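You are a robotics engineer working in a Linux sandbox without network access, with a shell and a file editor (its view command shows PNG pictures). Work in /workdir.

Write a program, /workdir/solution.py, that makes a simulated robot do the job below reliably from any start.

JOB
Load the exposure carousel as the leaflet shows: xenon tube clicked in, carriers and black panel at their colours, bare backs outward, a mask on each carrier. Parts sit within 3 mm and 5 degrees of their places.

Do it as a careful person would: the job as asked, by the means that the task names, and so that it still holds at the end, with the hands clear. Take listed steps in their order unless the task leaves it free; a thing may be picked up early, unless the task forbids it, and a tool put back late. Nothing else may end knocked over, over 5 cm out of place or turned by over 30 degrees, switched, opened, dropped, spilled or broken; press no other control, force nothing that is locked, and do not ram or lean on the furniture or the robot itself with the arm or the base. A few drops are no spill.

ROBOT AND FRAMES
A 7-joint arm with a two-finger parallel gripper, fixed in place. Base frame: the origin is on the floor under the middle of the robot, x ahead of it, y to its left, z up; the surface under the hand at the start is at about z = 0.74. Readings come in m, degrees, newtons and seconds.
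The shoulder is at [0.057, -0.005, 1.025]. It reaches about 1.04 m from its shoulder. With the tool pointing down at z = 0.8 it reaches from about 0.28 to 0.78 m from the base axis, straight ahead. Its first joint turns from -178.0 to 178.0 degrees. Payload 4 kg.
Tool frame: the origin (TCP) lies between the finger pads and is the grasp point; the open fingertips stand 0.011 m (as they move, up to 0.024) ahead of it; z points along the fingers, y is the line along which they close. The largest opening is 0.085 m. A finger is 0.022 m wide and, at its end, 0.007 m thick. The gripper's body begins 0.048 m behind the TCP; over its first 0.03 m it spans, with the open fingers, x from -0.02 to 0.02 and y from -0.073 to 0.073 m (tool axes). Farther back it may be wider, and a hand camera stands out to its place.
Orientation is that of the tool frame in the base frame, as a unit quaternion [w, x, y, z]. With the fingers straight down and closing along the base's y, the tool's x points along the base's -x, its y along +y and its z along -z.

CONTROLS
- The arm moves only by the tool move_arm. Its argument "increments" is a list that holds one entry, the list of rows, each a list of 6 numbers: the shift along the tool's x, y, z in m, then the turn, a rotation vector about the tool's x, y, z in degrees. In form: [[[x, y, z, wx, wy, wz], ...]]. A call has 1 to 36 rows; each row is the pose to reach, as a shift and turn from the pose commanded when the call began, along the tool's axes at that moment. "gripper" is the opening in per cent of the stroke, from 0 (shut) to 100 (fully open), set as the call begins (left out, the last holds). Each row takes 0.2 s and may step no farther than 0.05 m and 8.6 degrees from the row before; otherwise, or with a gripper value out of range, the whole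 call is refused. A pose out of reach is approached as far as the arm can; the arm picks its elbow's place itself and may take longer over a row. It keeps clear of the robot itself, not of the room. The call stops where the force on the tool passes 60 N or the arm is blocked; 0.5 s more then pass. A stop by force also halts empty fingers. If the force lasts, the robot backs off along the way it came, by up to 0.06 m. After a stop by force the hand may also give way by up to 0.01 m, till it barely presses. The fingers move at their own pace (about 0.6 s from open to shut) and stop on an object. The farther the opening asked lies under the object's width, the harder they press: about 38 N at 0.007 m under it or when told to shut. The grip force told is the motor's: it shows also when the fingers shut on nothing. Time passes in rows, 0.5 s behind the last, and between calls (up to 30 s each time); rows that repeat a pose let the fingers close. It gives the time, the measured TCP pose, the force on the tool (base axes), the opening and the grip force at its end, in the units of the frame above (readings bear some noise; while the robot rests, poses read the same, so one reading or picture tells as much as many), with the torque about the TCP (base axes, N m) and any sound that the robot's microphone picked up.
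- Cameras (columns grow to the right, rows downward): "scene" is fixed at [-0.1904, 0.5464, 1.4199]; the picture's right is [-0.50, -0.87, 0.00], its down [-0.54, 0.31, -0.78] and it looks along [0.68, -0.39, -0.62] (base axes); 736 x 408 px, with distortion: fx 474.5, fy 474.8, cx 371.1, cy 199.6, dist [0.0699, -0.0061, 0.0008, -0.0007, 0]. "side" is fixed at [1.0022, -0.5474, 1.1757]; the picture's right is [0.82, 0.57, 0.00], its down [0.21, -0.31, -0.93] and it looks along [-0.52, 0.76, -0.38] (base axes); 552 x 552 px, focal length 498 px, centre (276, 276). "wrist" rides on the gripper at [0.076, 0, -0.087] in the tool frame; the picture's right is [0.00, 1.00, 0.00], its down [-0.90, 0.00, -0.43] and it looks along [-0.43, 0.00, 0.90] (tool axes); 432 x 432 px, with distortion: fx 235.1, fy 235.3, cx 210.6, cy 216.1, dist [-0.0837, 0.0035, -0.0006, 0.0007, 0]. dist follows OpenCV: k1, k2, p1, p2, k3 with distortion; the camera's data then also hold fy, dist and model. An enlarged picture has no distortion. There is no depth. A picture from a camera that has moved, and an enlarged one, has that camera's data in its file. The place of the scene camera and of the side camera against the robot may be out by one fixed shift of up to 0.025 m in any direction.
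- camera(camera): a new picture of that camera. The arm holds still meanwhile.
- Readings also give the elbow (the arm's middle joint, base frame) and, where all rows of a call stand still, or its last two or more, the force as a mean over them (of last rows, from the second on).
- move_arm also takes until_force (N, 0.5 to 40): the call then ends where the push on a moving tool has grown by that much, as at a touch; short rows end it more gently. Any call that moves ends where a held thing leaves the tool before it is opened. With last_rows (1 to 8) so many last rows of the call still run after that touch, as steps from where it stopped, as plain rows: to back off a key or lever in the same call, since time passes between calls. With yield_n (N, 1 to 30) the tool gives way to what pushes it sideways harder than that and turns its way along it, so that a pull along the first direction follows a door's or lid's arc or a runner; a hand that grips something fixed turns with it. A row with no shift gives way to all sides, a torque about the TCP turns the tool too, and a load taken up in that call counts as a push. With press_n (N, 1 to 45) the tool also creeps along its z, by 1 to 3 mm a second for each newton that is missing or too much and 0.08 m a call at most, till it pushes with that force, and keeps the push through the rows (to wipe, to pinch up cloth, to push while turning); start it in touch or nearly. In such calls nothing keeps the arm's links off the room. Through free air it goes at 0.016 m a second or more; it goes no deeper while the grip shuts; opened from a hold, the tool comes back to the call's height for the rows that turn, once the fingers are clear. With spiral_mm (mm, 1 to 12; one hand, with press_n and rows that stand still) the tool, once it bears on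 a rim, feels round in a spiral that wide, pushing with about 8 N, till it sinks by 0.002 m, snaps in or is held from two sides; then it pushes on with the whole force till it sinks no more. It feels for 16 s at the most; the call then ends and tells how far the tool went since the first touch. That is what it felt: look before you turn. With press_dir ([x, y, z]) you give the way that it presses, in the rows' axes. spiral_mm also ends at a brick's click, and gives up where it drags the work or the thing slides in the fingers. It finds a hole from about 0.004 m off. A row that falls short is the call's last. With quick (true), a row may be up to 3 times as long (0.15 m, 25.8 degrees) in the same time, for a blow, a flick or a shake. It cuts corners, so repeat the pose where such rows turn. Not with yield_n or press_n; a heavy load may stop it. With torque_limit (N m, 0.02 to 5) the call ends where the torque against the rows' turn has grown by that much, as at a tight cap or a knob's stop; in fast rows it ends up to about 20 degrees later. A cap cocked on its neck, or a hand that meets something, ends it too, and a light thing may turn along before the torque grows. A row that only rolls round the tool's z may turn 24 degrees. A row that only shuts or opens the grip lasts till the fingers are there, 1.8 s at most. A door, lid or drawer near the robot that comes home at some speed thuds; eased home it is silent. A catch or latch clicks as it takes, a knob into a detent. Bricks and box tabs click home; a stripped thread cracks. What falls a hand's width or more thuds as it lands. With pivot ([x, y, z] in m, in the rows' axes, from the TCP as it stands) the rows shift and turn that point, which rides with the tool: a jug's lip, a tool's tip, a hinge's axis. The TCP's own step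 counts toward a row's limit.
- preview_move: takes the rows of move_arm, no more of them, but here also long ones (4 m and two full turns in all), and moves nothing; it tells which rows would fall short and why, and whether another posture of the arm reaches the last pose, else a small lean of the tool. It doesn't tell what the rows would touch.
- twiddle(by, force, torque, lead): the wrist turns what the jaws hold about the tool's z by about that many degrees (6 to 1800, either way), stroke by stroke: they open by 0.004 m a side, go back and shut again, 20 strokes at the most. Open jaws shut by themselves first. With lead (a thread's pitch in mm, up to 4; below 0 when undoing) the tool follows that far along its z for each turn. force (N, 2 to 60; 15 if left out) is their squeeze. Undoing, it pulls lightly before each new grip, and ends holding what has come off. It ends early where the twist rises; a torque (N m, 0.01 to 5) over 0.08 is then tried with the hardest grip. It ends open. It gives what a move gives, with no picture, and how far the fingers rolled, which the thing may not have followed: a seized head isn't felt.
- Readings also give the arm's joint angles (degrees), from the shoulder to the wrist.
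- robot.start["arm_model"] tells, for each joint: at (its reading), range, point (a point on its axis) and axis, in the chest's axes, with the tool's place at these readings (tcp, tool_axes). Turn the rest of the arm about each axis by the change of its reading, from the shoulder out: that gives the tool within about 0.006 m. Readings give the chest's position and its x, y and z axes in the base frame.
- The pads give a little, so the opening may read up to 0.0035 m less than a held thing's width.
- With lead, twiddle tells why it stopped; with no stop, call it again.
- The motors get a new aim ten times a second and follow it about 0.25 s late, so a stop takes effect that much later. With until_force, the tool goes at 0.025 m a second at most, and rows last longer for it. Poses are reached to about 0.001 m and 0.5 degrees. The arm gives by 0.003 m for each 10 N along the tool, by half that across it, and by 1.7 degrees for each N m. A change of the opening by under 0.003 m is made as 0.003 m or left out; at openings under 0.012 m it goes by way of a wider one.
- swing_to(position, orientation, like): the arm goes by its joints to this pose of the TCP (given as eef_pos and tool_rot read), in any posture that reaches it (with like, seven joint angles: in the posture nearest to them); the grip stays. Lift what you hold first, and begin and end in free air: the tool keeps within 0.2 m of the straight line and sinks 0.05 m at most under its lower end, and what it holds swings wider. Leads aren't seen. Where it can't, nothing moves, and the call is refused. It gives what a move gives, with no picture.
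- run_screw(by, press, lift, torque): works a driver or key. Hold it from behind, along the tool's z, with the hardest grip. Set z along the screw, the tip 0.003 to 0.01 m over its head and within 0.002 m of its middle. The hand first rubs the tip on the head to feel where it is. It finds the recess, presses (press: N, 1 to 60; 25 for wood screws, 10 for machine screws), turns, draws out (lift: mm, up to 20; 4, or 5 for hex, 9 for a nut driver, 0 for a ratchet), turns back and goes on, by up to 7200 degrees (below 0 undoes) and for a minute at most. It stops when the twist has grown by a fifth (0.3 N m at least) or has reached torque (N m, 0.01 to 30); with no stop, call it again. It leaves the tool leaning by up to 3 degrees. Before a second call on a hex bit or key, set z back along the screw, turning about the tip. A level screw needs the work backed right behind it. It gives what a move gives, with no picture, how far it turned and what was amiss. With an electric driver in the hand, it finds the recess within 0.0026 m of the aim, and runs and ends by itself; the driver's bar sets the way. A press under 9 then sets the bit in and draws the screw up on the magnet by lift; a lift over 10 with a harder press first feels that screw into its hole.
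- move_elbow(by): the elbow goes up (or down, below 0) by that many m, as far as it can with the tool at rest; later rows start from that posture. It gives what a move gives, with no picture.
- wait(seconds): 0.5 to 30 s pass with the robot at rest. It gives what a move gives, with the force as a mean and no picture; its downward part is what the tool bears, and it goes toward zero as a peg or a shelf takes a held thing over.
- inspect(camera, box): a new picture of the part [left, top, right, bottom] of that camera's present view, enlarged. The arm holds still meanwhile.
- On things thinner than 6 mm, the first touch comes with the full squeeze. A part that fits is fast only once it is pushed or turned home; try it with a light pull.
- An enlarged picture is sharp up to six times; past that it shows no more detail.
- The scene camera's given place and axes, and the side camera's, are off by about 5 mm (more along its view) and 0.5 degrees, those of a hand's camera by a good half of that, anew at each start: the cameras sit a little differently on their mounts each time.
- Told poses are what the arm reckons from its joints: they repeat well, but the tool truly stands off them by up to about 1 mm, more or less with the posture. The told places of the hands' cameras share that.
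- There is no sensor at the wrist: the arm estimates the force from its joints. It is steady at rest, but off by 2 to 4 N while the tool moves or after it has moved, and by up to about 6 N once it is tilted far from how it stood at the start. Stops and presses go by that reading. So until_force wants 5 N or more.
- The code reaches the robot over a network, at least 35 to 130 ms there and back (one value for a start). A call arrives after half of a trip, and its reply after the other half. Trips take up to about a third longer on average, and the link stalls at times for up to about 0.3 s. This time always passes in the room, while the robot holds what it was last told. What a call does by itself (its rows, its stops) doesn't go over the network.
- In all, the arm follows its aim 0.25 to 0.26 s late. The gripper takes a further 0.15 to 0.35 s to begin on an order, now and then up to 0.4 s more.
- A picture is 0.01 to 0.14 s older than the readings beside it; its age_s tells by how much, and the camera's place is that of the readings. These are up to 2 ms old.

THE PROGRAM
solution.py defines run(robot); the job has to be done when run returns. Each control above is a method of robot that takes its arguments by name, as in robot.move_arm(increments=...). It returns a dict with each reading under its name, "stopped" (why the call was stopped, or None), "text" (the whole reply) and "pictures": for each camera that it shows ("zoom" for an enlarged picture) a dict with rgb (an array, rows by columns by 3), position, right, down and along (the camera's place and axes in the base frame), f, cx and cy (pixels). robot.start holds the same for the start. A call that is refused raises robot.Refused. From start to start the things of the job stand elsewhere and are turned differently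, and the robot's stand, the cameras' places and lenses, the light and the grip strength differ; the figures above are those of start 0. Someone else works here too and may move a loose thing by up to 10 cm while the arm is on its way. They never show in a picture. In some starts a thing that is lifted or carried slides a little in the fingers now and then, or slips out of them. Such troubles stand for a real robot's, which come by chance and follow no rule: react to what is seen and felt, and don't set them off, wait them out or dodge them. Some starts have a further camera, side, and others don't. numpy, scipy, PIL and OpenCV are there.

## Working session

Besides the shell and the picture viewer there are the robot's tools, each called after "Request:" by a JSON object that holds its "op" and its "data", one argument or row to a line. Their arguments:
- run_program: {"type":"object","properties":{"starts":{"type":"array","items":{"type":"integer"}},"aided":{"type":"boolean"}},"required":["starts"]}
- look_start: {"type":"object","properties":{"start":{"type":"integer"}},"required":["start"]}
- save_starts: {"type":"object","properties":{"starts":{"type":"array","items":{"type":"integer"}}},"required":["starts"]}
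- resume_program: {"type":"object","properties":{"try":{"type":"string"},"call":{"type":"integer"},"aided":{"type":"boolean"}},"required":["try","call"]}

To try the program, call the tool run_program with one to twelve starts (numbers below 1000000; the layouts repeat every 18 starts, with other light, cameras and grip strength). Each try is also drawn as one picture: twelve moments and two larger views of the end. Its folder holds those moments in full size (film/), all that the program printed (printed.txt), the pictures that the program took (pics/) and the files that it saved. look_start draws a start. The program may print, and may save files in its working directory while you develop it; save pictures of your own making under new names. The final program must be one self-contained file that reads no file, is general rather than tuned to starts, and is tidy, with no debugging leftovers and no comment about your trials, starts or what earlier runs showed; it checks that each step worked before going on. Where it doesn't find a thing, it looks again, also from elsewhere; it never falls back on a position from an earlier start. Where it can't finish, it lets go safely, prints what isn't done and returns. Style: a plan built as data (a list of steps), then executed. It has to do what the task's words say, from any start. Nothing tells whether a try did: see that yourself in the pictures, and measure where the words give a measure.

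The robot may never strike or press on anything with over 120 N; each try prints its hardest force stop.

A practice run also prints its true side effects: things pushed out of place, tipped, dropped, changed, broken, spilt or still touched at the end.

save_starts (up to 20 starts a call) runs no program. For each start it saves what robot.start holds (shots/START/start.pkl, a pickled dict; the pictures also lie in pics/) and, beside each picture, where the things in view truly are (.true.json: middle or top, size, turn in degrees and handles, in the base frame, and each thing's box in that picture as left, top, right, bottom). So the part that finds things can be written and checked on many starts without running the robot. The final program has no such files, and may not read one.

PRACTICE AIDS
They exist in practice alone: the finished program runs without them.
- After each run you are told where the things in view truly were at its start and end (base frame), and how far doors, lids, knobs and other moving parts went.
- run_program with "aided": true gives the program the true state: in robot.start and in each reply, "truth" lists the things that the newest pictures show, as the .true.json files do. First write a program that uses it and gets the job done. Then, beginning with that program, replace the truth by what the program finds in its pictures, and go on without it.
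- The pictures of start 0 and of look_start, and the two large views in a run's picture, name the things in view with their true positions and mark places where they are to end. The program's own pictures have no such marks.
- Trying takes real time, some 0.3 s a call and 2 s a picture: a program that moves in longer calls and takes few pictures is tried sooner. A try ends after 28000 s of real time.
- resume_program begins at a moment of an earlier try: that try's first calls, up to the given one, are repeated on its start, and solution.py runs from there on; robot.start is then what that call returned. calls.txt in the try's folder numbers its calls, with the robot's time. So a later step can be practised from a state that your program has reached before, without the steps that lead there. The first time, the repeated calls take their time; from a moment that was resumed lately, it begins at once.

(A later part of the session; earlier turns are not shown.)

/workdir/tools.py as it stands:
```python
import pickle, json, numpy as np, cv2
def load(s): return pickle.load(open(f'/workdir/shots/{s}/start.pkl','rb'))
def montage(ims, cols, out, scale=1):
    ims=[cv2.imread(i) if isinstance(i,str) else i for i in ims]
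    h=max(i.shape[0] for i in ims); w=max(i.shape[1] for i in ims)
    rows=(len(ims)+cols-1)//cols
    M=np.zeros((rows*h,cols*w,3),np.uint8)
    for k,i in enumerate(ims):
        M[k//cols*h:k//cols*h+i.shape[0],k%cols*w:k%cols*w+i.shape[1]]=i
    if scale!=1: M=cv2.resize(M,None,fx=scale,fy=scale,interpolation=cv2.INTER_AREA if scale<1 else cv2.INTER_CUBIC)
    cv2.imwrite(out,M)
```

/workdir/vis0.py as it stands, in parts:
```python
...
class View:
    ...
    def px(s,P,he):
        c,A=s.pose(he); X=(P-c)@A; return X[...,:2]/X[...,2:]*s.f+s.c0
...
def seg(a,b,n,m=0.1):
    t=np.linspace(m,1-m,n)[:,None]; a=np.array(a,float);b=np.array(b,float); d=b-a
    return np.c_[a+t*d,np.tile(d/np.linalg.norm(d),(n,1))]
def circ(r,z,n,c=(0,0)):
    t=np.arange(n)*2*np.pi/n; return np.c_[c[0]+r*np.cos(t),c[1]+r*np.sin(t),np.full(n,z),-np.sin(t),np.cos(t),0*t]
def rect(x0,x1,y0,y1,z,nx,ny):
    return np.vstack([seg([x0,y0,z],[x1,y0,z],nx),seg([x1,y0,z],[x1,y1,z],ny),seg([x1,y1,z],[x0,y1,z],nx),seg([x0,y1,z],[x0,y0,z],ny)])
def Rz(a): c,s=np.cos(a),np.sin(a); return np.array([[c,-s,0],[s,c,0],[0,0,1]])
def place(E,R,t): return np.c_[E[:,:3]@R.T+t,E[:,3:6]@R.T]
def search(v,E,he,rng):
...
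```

Request:
{"op": "run_program", "data": {
  "starts": [4,22,40]
}}

```text
start 4: the program ran to its end; ended at 87 s after 108 calls; force stops 0; side effects: none; picture: runs/005_start4/film.png
truly, at the start (base frame, m): red specimen carrier middle [0.349, 0.649, 0.81], turned -38.0 degrees; cover mask middle [0.457, 0.11, 0.759], turned 132.0 degrees; yellow specimen carrier middle [0.248, 0.627, 0.81], turned -38.0 degrees; cover mask middle [0.521, 0.08, 0.759], turned 100.0 degrees; green specimen carrier middle [0.245, 0.731, 0.81], turned -38.0 degrees; cover mask middle [0.537, -0.002, 0.759], turned -4.0 degrees; blue specimen carrier middle [0.299, 0.586, 0.81], turned -38.0 degrees; cover mask middle [0.594, 0.249, 0.759], turned 141.0 degrees; purple specimen carrier middle [0.401, 0.609, 0.81], turned -38.0 degrees; cover mask middle [0.61, 0.155, 0.759], turned 39.0 degrees; orange specimen carrier middle [0.297, 0.69, 0.81], turned -38.0 degrees; cover mask middle [0.677, 0.103, 0.759], turned -147.0 degrees; black panel middle [0.196, 0.668, 0.81], turned -38.0 degrees; filter cylinder middle [0.412, 0.198, 0.802], turned -152.0 degrees; filter cover middle [0.733, 0.257, 0.75], turned 155.0 degrees; xenon tube middle [0.351, 0.546, 0.806], turned -38.0 degrees
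truly, at the end (base frame, m): red specimen carrier middle [0.349, 0.649, 0.81], turned -38.0 degrees; cover mask middle [0.457, 0.11, 0.759], turned 132.0 degrees; yellow specimen carrier middle [0.248, 0.627, 0.81], turned -38.0 degrees; cover mask middle [0.521, 0.08, 0.759], turned 100.0 degrees; green specimen carrier middle [0.245, 0.731, 0.81], turned -38.0 degrees; cover mask middle [0.537, -0.002, 0.759], turned -4.0 degrees; blue specimen carrier middle [0.299, 0.586, 0.81], turned -38.0 degrees; cover mask middle [0.594, 0.249, 0.759], turned 141.0 degrees; purple specimen carrier middle [0.401, 0.609, 0.81], turned -38.0 degrees; cover mask middle [0.61, 0.155, 0.759], turned 39.0 degrees; orange specimen carrier middle [0.297, 0.69, 0.81], turned -38.0 degrees; cover mask middle [0.677, 0.103, 0.759], turned -147.0 degrees; black panel middle [0.196, 0.668, 0.81], turned -38.0 degrees; filter cylinder middle [0.412, 0.198, 0.802], turned -152.0 degrees; filter cover middle [0.733, 0.257, 0.75], turned 155.0 degrees; xenon tube middle [0.351, 0.546, 0.806], turned -38.0 degrees
.063] [0.0, 0.149, 0.989, 0.0] [0.0, 0.149, 0.989, 0.0]
go [0.441 0.445 0.933] -> [0.4411, 0.445, 0.9327] 0.36 None [27.5, 52.7, -53.2, 62.8, 40.1, 81.8, 89.3] [0.7, 0.6, 0.1] 54.8 []
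    [0.4411, 0.4447, 0.9332] [0.0, 0.149, 0.989, 0.0] [0.001, 0.15, 0.989, -0.002]
go [0.4001 0.3111 0.933 ] -> [0.4002, 0.3115, 0.9329] 0.14 None [7.3, 40.3, -59.8, 92.0, 36.7, 69.5, 88.3] [1.2, 0.6, -0.4] 58.0 []
    [0.4003, 0.3114, 0.9329] [0.0, 0.149, 0.989, 0.0] [0.0, 0.149, 0.989, 0.0]
go [0.5312 0.3442 0.9123] -> [0.5311, 0.3448, 0.9119] 0.24 None [12.3, 65.0, -58.8, 45.0, 32.4, 96.2, 112.7] [-0.2, -0.2, -0.1] 61.5 []
    [0.5309, 0.3437, 0.9117] [-0.173, 0.146, 0.974, 0.024] [-0.173, 0.146, 0.974, 0.024]
go [0.4  0.33 1.  ] -> [0.3997, 0.33, 1.0008] 0.16 None [18.0, 30.6, -42.6, 82.5, 21.0, 74.9, 20.9] [1.9, -0.4, -1.1] 65.5 []
go [0.4003 0.3303 1.0003] -> [0.3999, 0.33, 1.0006] 0.11 None [18.0, 30.6, -42.6, 82.5, 21.0, 75.0, 21.1] [1.9, -0.4, -1.1] 66.3 []
go [0.4006 0.3306 1.0006] -> [0.3999, 0.33, 1.0006] 0.11 None [18.0, 30.6, -42.6, 82.5, 21.0, 75.0, 21.1] [1.8, -0.5, -0.9] 67.0 []
go [0.4009 0.3309 1.0009] -> [0.4003, 0.3309, 1.0014] 0.19 None [18.1, 30.7, -42.6, 82.2, 21.0, 75.2, 21.0] [1.7, 0.0, -1.4] 67.8 []
go [0.4006 0.3306 1.0006] -> [0.4006, 0.3304, 1.0009] 0.12 None [18.0, 30.7, -42.6, 82.3, 21.0, 75.0, 21.0] [1.9, 1.1, -0.7] 68.5 []
go [0.4003 0.3303 1.0003] -> [0.4006, 0.3305, 1.0009] 0.11 None [18.0, 30.7, -42.6, 82.3, 21.0, 75.1, 21.1] [1.5, 0.8, -0.9] 69.5 []
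go [0.4  0.33 1.  ] -> [0.3999, 0.3299, 1.001] 0.12 None [18.0, 30.5, -42.6, 82.5, 20.9, 74.9, 21.0] [1.8, 0.9, -0.5] 70.2 []
scene [-0.3227  0.4565  1.4432]
go [0.44 0.3  0.92] -> [0.4402, 0.3002, 0.9206] 0.11 None [27.3, 31.7, -17.0, 89.3, 10.2, 60.6, -58.5] [0.7, 0.6, -0.6] 73.2 []
go [0.44 0.3  0.92] -> [0.4402, 0.3001, 0.9206] 0.16 None [27.2, 31.7, -17.0, 89.3, 10.2, 60.6, -58.4] [0.6, 0.9, -0.7] 73.9 []
100 0.0852 0.0
go [0.44 0.3  0.92] -> [0.4403, 0.3001, 0.9207] 0.12 None [27.2, 31.7, -17.0, 89.3, 10.2, 60.6, -58.4] [0.5, 1.0, -0.4] 76.9 []
60 0.0513 0.1
go [0.44 0.3  0.92] -> [0.4402, 0.3001, 0.9207] 0.12 None [27.2, 31.7, -17.0, 89.3, 10.2, 60.6, -58.4] [0.6, 0.9, -0.5] 79.7 []
25 0.0213 0.1
go [0.44 0.3  0.92] -> [0.4402, 0.3001, 0.9207] 0.12 None [27.2, 31.7, -17.0, 89.3, 10.2, 60.6, -58.4] [0.7, 0.9, -0.5] 82.7 []
0 0.0 30.0
go [0.44 0.3  0.92] -> [0.44, 0.2998, 0.9201] 0.24 None [13.8, 36.5, -40.2, 89.0, 25.5, 63.8, 18.5] [0.7, 0.6, -0.4] 87.3 []
side [-0.7346  0.7911  1.184 ]

start 22: the program ran to its end; ended at 85 s after 108 calls; force stops 0; side effects: none; picture: runs/005_start22/film.png
truly, at the start (base frame, m): red specimen carrier middle [0.349, 0.649, 0.81], turned -38.0 degrees; cover mask middle [0.457, 0.11, 0.759], turned 132.0 degrees; yellow specimen carrier middle [0.247, 0.627, 0.81], turned -38.0 degrees; cover mask middle [0.521, 0.08, 0.759], turned 100.0 degrees; green specimen carrier middle [0.245, 0.731, 0.81], turned -38.0 degrees; cover mask middle [0.537, -0.002, 0.759], turned -4.0 degrees; blue specimen carrier middle [0.299, 0.586, 0.81], turned -38.0 degrees; cover mask middle [0.594, 0.249, 0.759], turned 141.0 degrees; purple specimen carrier middle [0.401, 0.609, 0.81], turned -38.0 degrees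; cover mask middle [0.61, 0.155, 0.759], turned 39.0 degrees; orange specimen carrier middle [0.297, 0.69, 0.81], turned -38.0 degrees; cover mask middle [0.677, 0.103, 0.759], turned -147.0 degrees; black panel middle [0.196, 0.668, 0.81], turned -38.0 degrees; filter cylinder middle [0.412, 0.198, 0.802], turned -152.0 degrees; filter cover middle [0.733, 0.257, 0.75], turned 155.0 degrees; xenon tube middle [0.351, 0.546, 0.806], turned -38.0 degrees
truly, at the end (base frame, m): red specimen carrier middle [0.349, 0.649, 0.81], turned -38.0 degrees; cover mask middle [0.457, 0.11, 0.759], turned 132.0 degrees; yellow specimen carrier middle [0.247, 0.627, 0.81], turned -38.0 degrees; cover mask middle [0.521, 0.08, 0.759], turned 100.0 degrees; green specimen carrier middle [0.245, 0.731, 0.81], turned -38.0 degrees; cover mask middle [0.537, -0.002, 0.759], turned -4.0 degrees; blue specimen carrier middle [0.299, 0.586, 0.81], turned -38.0 degrees; cover mask middle [0.594, 0.249, 0.759], turned 141.0 degrees; purple specimen carrier middle [0.401, 0.609, 0.81], turned -38.0 degrees; cover mask middle [0.61, 0.155, 0.759], turned 39.0 degrees; orange specimen carrier middle [0.297, 0.69, 0.81], turned -38.0 degrees; cover mask middle [0.677, 0.103, 0.759], turned -147.0 degrees; black panel middle [0.196, 0.668, 0.81], turned -38.0 degrees; filter cylinder middle [0.412, 0.198, 0.802], turned -152.0 degrees; filter cover middle [0.733, 0.257, 0.75], turned 155.0 degrees; xenon tube middle [0.351, 0.546, 0.806], turned -38.0 degrees
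989, -0.001] [0.001, 0.147, 0.989, -0.001]
go [0.441 0.445 0.933] -> [0.441, 0.4446, 0.9336] 0.15 None [27.1, 52.9, -54.3, 62.8, 40.9, 82.1, 89.2] [-0.7, -0.5, 0.1] 53.1 []
    [0.441, 0.4445, 0.9335] [0.0, 0.147, 0.989, -0.001] [0.0, 0.147, 0.989, -0.001]
go [0.4001 0.3111 0.933 ] -> [0.4002, 0.3108, 0.9336] 0.15 None [6.8, 40.5, -60.6, 92.1, 37.2, 69.8, 88.1] [-0.2, 0.2, -0.3] 55.8 []
    [0.4001, 0.3106, 0.9337] [0.0, 0.147, 0.989, -0.001] [0.001, 0.147, 0.989, 0.0]
go [0.5312 0.3442 0.9123] -> [0.5308, 0.3438, 0.9122] 0.22 None [12.1, 64.7, -58.2, 45.3, 31.7, 95.8, 113.2] [-1.0, 0.3, -2.0] 58.3 []
    [0.5312, 0.3437, 0.9129] [-0.171, 0.146, 0.974, 0.027] [-0.173, 0.145, 0.974, 0.027]
go [0.4  0.33 1.  ] -> [0.4, 0.3307, 0.9994] 0.29 None [18.6, 30.6, -41.9, 82.4, 20.8, 75.0, 21.0] [-0.6, 0.0, -1.9] 63.0 []
go [0.4003 0.3303 1.0003] -> [0.4002, 0.3299, 1.0001] 0.29 None [18.5, 30.5, -41.9, 82.4, 20.8, 75.0, 21.1] [0.0, -0.1, -0.4] 63.8 []
go [0.4006 0.3306 1.0006] -> [0.4008, 0.3308, 1.0002] 0.29 None [18.6, 30.7, -41.9, 82.2, 20.8, 75.1, 21.1] [-0.6, -0.8, 0.1] 64.5 []
go [0.4009 0.3309 1.0009] -> [0.4008, 0.331, 1.0011] 0.18 None [18.6, 30.6, -41.9, 82.1, 20.8, 75.2, 21.1] [1.2, -0.8, 0.2] 65.3 []
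go [0.4006 0.3306 1.0006] -> [0.4008, 0.3309, 1.0011] 0.29 None [18.6, 30.6, -41.9, 82.1, 20.8, 75.2, 21.1] [1.3, -0.8, 0.1] 66.0 []
go [0.4003 0.3303 1.0003] -> [0.4004, 0.3304, 1.0004] 0.18 None [18.5, 30.6, -41.9, 82.3, 20.8, 75.0, 21.1] [0.7, -1.2, 0.8] 66.8 []
go [0.4  0.33 1.  ] -> [0.4003, 0.3305, 1.0003] 0.29 None [18.5, 30.6, -41.9, 82.3, 20.8, 75.1, 21.1] [0.7, -1.3, 0.8] 67.5 []
scene [-0.1563  0.6559  1.5446]
go [0.44 0.3  0.92] -> [0.4402, 0.2998, 0.9199] 0.36 None [30.4, 31.2, -11.8, 89.5, 6.8, 60.1, -75.1] [1.0, -0.2, -0.4] 71.1 []
go [0.44 0.3  0.92] -> [0.4403, 0.2998, 0.9201] 0.17 None [30.4, 31.1, -11.9, 89.5, 6.9, 60.1, -75.0] [0.9, -0.2, -0.3] 71.8 []
100 0.0852 0.0
go [0.44 0.3  0.92] -> [0.4403, 0.2998, 0.9201] 0.17 None [30.4, 31.1, -11.9, 89.5, 6.9, 60.1, -75.0] [1.0, -0.3, -0.3] 74.8 []
60 0.0513 0.1
go [0.44 0.3  0.92] -> [0.4403, 0.2998, 0.9201] 0.17 None [30.4, 31.1, -11.9, 89.5, 6.9, 60.1, -75.0] [0.9, -0.3, -0.3] 77.8 []
25 0.0213 0.0
go [0.44 0.3  0.92] -> [0.4403, 0.2998, 0.9201] 0.17 None [30.4, 31.1, -11.9, 89.5, 6.9, 60.1, -75.0] [0.9, -0.2, -0.4] 80.6 []
0 0.0 23.2
go [0.44 0.3  0.92] -> [0.4399, 0.3002, 0.9204] 0.3 None [16.2, 35.2, -35.4, 88.9, 21.8, 62.9, 2.6] [-0.1, -0.3, -0.7] 85.2 []
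side [ 0.8128 -0.4051  1.07  ]

start 40: the program ran to its end; ended at 92 s after 108 calls; force stops 0; side effects: none; picture: runs/005_start40/film.png
truly, at the start (base frame, m): red specimen carrier middle [0.349, 0.649, 0.81], turned -38.0 degrees; cover mask middle [0.457, 0.11, 0.759], turned 132.0 degrees; yellow specimen carrier middle [0.248, 0.627, 0.81], turned -38.0 degrees; cover mask middle [0.521, 0.08, 0.759], turned 100.0 degrees; green specimen carrier middle [0.245, 0.731, 0.81], turned -38.0 degrees; cover mask middle [0.537, -0.002, 0.759], turned -4.0 degrees; blue specimen carrier middle [0.299, 0.586, 0.81], turned -38.0 degrees; cover mask middle [0.594, 0.249, 0.759], turned 141.0 degrees; purple specimen carrier middle [0.401, 0.609, 0.81], turned -38.0 degrees; cover mask middle [0.61, 0.155, 0.759], turned 39.0 degrees; orange specimen carrier middle [0.297, 0.69, 0.81], turned -38.0 degrees; cover mask middle [0.677, 0.103, 0.759], turned -147.0 degrees; black panel middle [0.196, 0.668, 0.81], turned -38.0 degrees; filter cylinder middle [0.412, 0.198, 0.802], turned -152.0 degrees; filter cover middle [0.733, 0.257, 0.75], turned 155.0 degrees; xenon tube middle [0.351, 0.546, 0.806], turned -38.0 degrees
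truly, at the end (base frame, m): red specimen carrier middle [0.349, 0.649, 0.81], turned -38.0 degrees; cover mask middle [0.457, 0.11, 0.759], turned 132.0 degrees; yellow specimen carrier middle [0.248, 0.627, 0.81], turned -38.0 degrees; cover mask middle [0.521, 0.08, 0.759], turned 100.0 degrees; green specimen carrier middle [0.245, 0.731, 0.81], turned -38.0 degrees; cover mask middle [0.537, -0.002, 0.759], turned -4.0 degrees; blue specimen carrier middle [0.299, 0.586, 0.81], turned -38.0 degrees; cover mask middle [0.594, 0.249, 0.759], turned 141.0 degrees; purple specimen carrier middle [0.401, 0.609, 0.81], turned -38.0 degrees; cover mask middle [0.61, 0.155, 0.759], turned 39.0 degrees; orange specimen carrier middle [0.297, 0.69, 0.81], turned -38.0 degrees; cover mask middle [0.677, 0.103, 0.759], turned -147.0 degrees; black panel middle [0.196, 0.668, 0.81], turned -38.0 degrees; filter cylinder middle [0.412, 0.198, 0.802], turned -152.0 degrees; filter cover middle [0.733, 0.257, 0.75], turned 155.0 degrees; xenon tube middle [0.351, 0.546, 0.806], turned -38.0 degrees
.148, 0.989, 0.0] [-0.001, 0.148, 0.989, 0.0]
go [0.441 0.445 0.933] -> [0.441, 0.4449, 0.9334] 0.12 None [27.0, 52.9, -54.3, 62.9, 40.8, 82.0, 89.1] [-0.3, -0.6, 0.2] 59.0 []
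    [0.441, 0.4449, 0.9334] [-0.001, 0.148, 0.989, 0.0] [-0.001, 0.148, 0.989, 0.0]
go [0.4001 0.3111 0.933 ] -> [0.4002, 0.3109, 0.9335] 0.16 None [6.7, 40.6, -60.7, 92.1, 37.1, 69.6, 88.1] [-1.1, 0.5, 0.2] 62.0 []
    [0.4003, 0.3109, 0.9335] [-0.001, 0.148, 0.989, 0.0] [-0.001, 0.148, 0.989, 0.001]
go [0.5312 0.3442 0.9123] -> [0.5311, 0.344, 0.9123] 0.24 None [12.3, 64.7, -58.1, 45.1, 31.8, 96.1, 113.3] [-1.1, 0.6, 0.1] 64.9 []
    [0.5311, 0.344, 0.9128] [-0.17, 0.144, 0.975, 0.025] [-0.173, 0.144, 0.974, 0.025]
go [0.4  0.33 1.  ] -> [0.4, 0.3298, 1.001] 0.27 None [18.0, 30.4, -42.3, 82.5, 20.6, 74.8, 21.1] [-0.7, -1.4, 0.3] 69.4 []
go [0.4003 0.3303 1.0003] -> [0.4002, 0.3299, 1.0008] 0.21 None [18.0, 30.5, -42.3, 82.5, 20.6, 74.8, 21.2] [-0.7, -1.4, 0.2] 70.3 []
go [0.4006 0.3306 1.0006] -> [0.401, 0.3298, 1.0009] 0.21 None [18.0, 30.6, -42.3, 82.3, 20.6, 74.9, 21.3] [-0.3, -0.4, 0.6] 71.1 []
go [0.4009 0.3309 1.0009] -> [0.4012, 0.3303, 1.0014] 0.21 None [18.1, 30.6, -42.3, 82.2, 20.6, 75.0, 21.3] [-0.4, -0.1, 0.0] 72.0 []
go [0.4006 0.3306 1.0006] -> [0.4014, 0.3301, 1.0014] 0.21 None [18.0, 30.6, -42.3, 82.2, 20.6, 75.0, 21.3] [-0.3, -0.1, 0.1] 72.8 []
go [0.4003 0.3303 1.0003] -> [0.4006, 0.3304, 1.0007] 0.21 None [18.1, 30.6, -42.3, 82.4, 20.6, 74.9, 21.3] [-0.6, 0.8, -0.2] 73.7 []
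go [0.4  0.33 1.  ] -> [0.4007, 0.3304, 1.0007] 0.21 None [18.0, 30.6, -42.3, 82.4, 20.6, 74.9, 21.3] [-0.7, 0.7, -0.3] 74.5 []
scene [ 0.3625 -0.3381  1.4834]
go [0.44 0.3  0.92] -> [0.4402, 0.2998, 0.9205] 0.37 None [14.1, 36.3, -39.2, 88.8, 24.4, 63.7, 24.2] [0.5, 0.9, -0.4] 75.8 []
go [0.44 0.3  0.92] -> [0.4401, 0.2997, 0.9203] 0.29 None [14.2, 36.2, -39.1, 89.0, 24.4, 63.5, 24.1] [0.7, 0.9, -1.1] 76.6 []
100 0.0853 0.0
go [0.44 0.3  0.92] -> [0.4401, 0.2998, 0.9204] 0.29 None [14.2, 36.2, -39.1, 89.0, 24.4, 63.5, 24.1] [0.7, 0.8, -1.0] 79.8 []
60 0.0513 0.0
go [0.44 0.3  0.92] -> [0.4401, 0.2998, 0.9204] 0.29 None [14.2, 36.2, -39.1, 89.0, 24.4, 63.5, 24.1] [0.6, 0.8, -1.1] 83.6 []
25 0.0213 0.1
go [0.44 0.3  0.92] -> [0.4401, 0.2998, 0.9204] 0.29 None [14.2, 36.2, -39.1, 89.0, 24.4, 63.5, 24.1] [0.6, 0.8, -1.1] 87.0 []
0 0.0 26.8
go [0.44 0.3  0.92] -> [0.4405, 0.2996, 0.9209] 0.37 None [3.7, 45.4, -62.5, 88.7, 41.8, 71.5, 100.3] [-0.9, 0.8, -0.4] 92.0 []
side [-0.4246  0.6162  1.152 ]
```

```bash
cd /workdir; cat > m2.py <<'E'
from vis0 import *
from tools import montage
import sys
names='x y z yaw lr1 lw sr sl sw sz hr hz'.split()
x0=np.array([0.4430,0.3707,0.748,np.radians(-131.8),0.1035,0.0177,0.075,0.0267,0.0085,0.016,0.0136,0.014])
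def model(x):
    d=dict(zip(names,x)); out=[]
    for j in range(7):
        lab=np.vstack([seg([d['lr1'],-d['lw'],0],[d['lr1'],d['lw'],0],8),seg([d['lr1'],d['lw'],0],[d['lr1']-0.012,d['lw'],0],4),seg([d['lr1'],-d['lw'],0],[d['lr1']-0.012,-d['lw'],0],4)])
        sl=rect(d['sr']-d['sw'],d['sr']+d['sw'],-d['sl'],d['sl'],d['sz'],3,8)
        out.append(place(np.vstack([lab,sl]),Rz(j*2*np.pi/7),0))
    out+= [circ(d['hr'],d['hz'],24)]
    return place(np.vstack(out),Rz(d['yaw']),x[:3])
for st in (4,22,40):
  L=[l for l in pickle.load(open(f'runs/005_start{st}/log.pkl','rb')) if l[0] in('car','hub','slot')]
  V=[View(l[1]['pictures']['zoom']) for l in L]
  p=np.r_[x0,np.zeros(6)]
  for it,rng in enumerate([0.005,0.004,0.003,0.002,0.0015,0.0012,0.001,0.001]):
    M=[search(v,model(p[:-6]),p[-6:],max(2,int(rng*v.f/0.27))) for v in V]
    def f(p,split=False):
        E=model(p[:-6])
        o=[(((v.px(E[:,:3],p[-6:])-m[0])*m[1]).sum(1)*270/v.f)[m[2]] for v,m in zip(V,M)]
        return o if split else np.concatenate(o+[(p[:-6]-x0)*(10 if it>3 else 3000)*np.r_[.01,.01,.01,.01,np.ones(8)],p[-6:]*100])
    r=least_squares(f,p,loss='cauchy',f_scale=0.3,x_scale=0.001); p=r.x
  print(st,np.median(np.abs(r.fun)),{k:round(float(v)*1000,2) for k,v in zip(names,p)},(p[-6:-3]*1000).round(2),np.degrees(p[-3:]).round(3))
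  print([round(float(np.median(np.abs(o))),2) for o,l in zip(f(p,True),L) if l[0]=='car'])
  np.save(f'he{st}.npy',p)
L=[l for l in pickle.load(open(f'runs/005_start4/log.pkl','rb')) if l[0] in('grip',)]
montage([l[1]['pictures']['zoom']['rgb'][:,150:-150,::-1] for l in L],5,'m1.png',0.9)
E
python3 m2.py
```

```text
4 0.11682384549092154 {'x': 442.81, 'y': 371.57, 'z': 750.01, 'yaw': -2356.73, 'lr1': 104.96, 'lw': 17.97, 'sr': 76.0, 'sl': 27.13, 'sw': 8.67, 'sz': 15.64, 'hr': 13.91, 'hz': 13.25} [-1.15  1.62 -3.08] [0.002 0.19  0.175]
[0.1, 0.06, 0.06, 0.31, 0.11, 0.12, 0.19, 0.07, 0.1, 0.35, 0.1, 0.05, 0.19, 0.09, 0.21]
22 0.12464209684556846 {'x': 441.93, 'y': 372.76, 'z': 750.32, 'yaw': -2355.14, 'lr1': 105.03, 'lw': 17.95, 'sr': 73.87, 'sl': 24.59, 'sw': 6.36, 'sz': 15.26, 'hr': 13.94, 'hz': 13.27} [-0.02  0.01  7.8 ] [ 0.101 -0.165 -0.104]
[0.12, 0.19, 0.11, 0.11, 0.14, 0.14, 0.1, 0.1, 0.14, 0.28, 0.1, 0.2, 0.15, 0.09, 0.12]
40 0.09528315904901312 {'x': 441.48, 'y': 371.49, 'z': 750.11, 'yaw': -2354.97, 'lr1': 105.0, 'lw': 17.95, 'sr': 74.74, 'sl': 27.15, 'sw': 7.37, 'sz': 15.64, 'hr': 13.95, 'hz': 13.25} [ 3.06 -0.05 -0.62] [ 0.038 -0.147  0.071]
[0.09, 0.1, 0.07, 0.12, 0.1, 0.12, 0.1, 0.08, 0.11, 0.09, 0.07, 0.17, 0.13, 0.05, 0.06]
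```

View /workdir/m1.png

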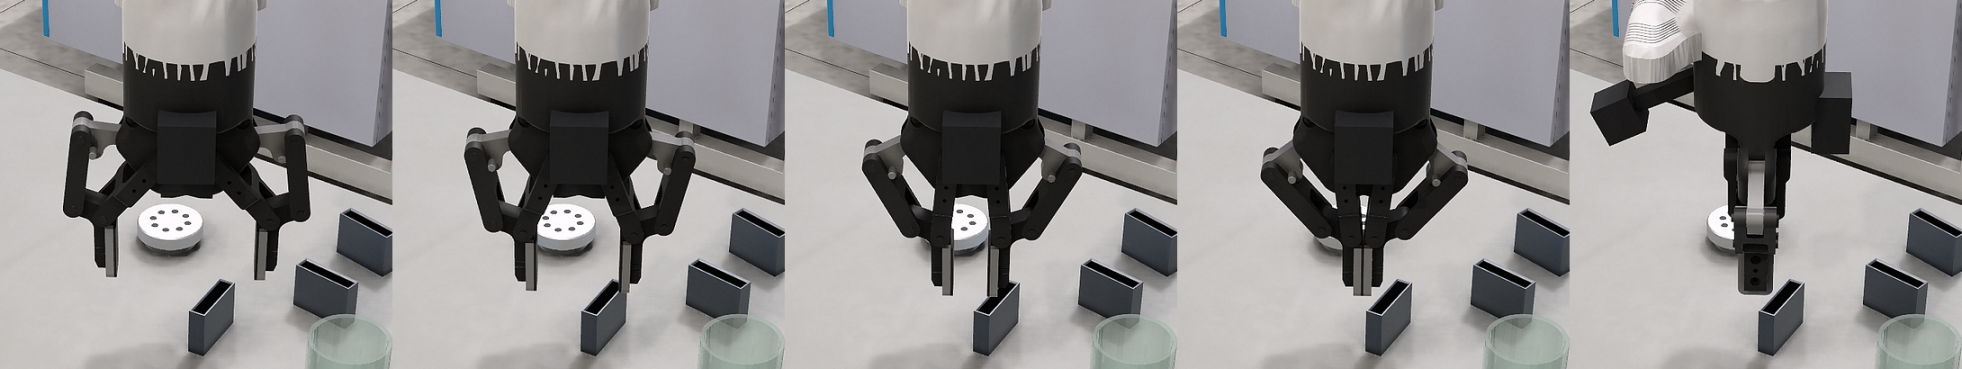

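```bash
cd /workdir; cat > m3.py <<'E'
from vis0 import *
from tools import montage
np.set_printoptions(precision=1,suppress=True,linewidth=150)
L=pickle.load(open('runs/004_start4/log.pkl','rb'))
V=[View(l[1]['pictures']['zoom']) for l in L]
he=np.load('he4.npy')[-6:]
def ortho(v,o,ex,ey,half,res):
    g=np.arange(-half,half,res); X,Y=np.meshgrid(g,-g); P=np.array(o)+X[...,None]*ex+Y[...,None]*ey
    u=v.px(P,he).astype(np.float32); im=cv2.remap(v.rgb[:,:,::-1],u[...,0],u[...,1],cv2.INTER_CUBIC)
    n=len(g)
    for k in range(-int(half*1000)//5*5,int(half*1000),5):
        p=int(round((k/1000+half)/res)); l=10 if k%10==0 else 5
        cv2.line(im,(p,0),(p,l),(0,255,255),1); cv2.line(im,(0,p),(l,p),(0,255,255),1)
    return im
def ax(y): R=Rz(np.radians(y)); return R[:,0],R[:,1]
Z=np.array([0,0,1.])
ims=[]
ex,ey=ax(141); ims.append(ortho(V[47],[0.594,0.249,0.778],ex,ey,0.03,0.000125))
ex,ey=ax(-38); ims.append(ortho(V[29],[0.299,0.586,0.87],ex,ey,0.03,0.000125))
ims.append(ortho(V[29],np.array([0.299,0.586,0.85])+ey*0.004,ex,Z,0.03,0.000125))
ims.append(ortho(V[35],[0.299,0.586,0.87],ex,ey,0.03,0.000125))
ex,ey=ax(0); ims.append(ortho(V[46],[0.733,0.257,0.76],ex,ey,0.03,0.000125))
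ims.append(ortho(V[32],[0.351,0.546,0.862],ex,ey,0.03,0.000125))
ims.append(ortho(V[49],[0.412,0.198,0.865],ex,ey,0.03,0.000125))
ex,ey=ax(-135+360/7*3); ims.append(ortho(V[13],np.array([0.4428,0.3716,0.766])+ex*0.075,ex,ey,0.03,0.000125))
montage(ims,4,'m1.png')
E
python3 m3.py
```

```text
(no output)
```

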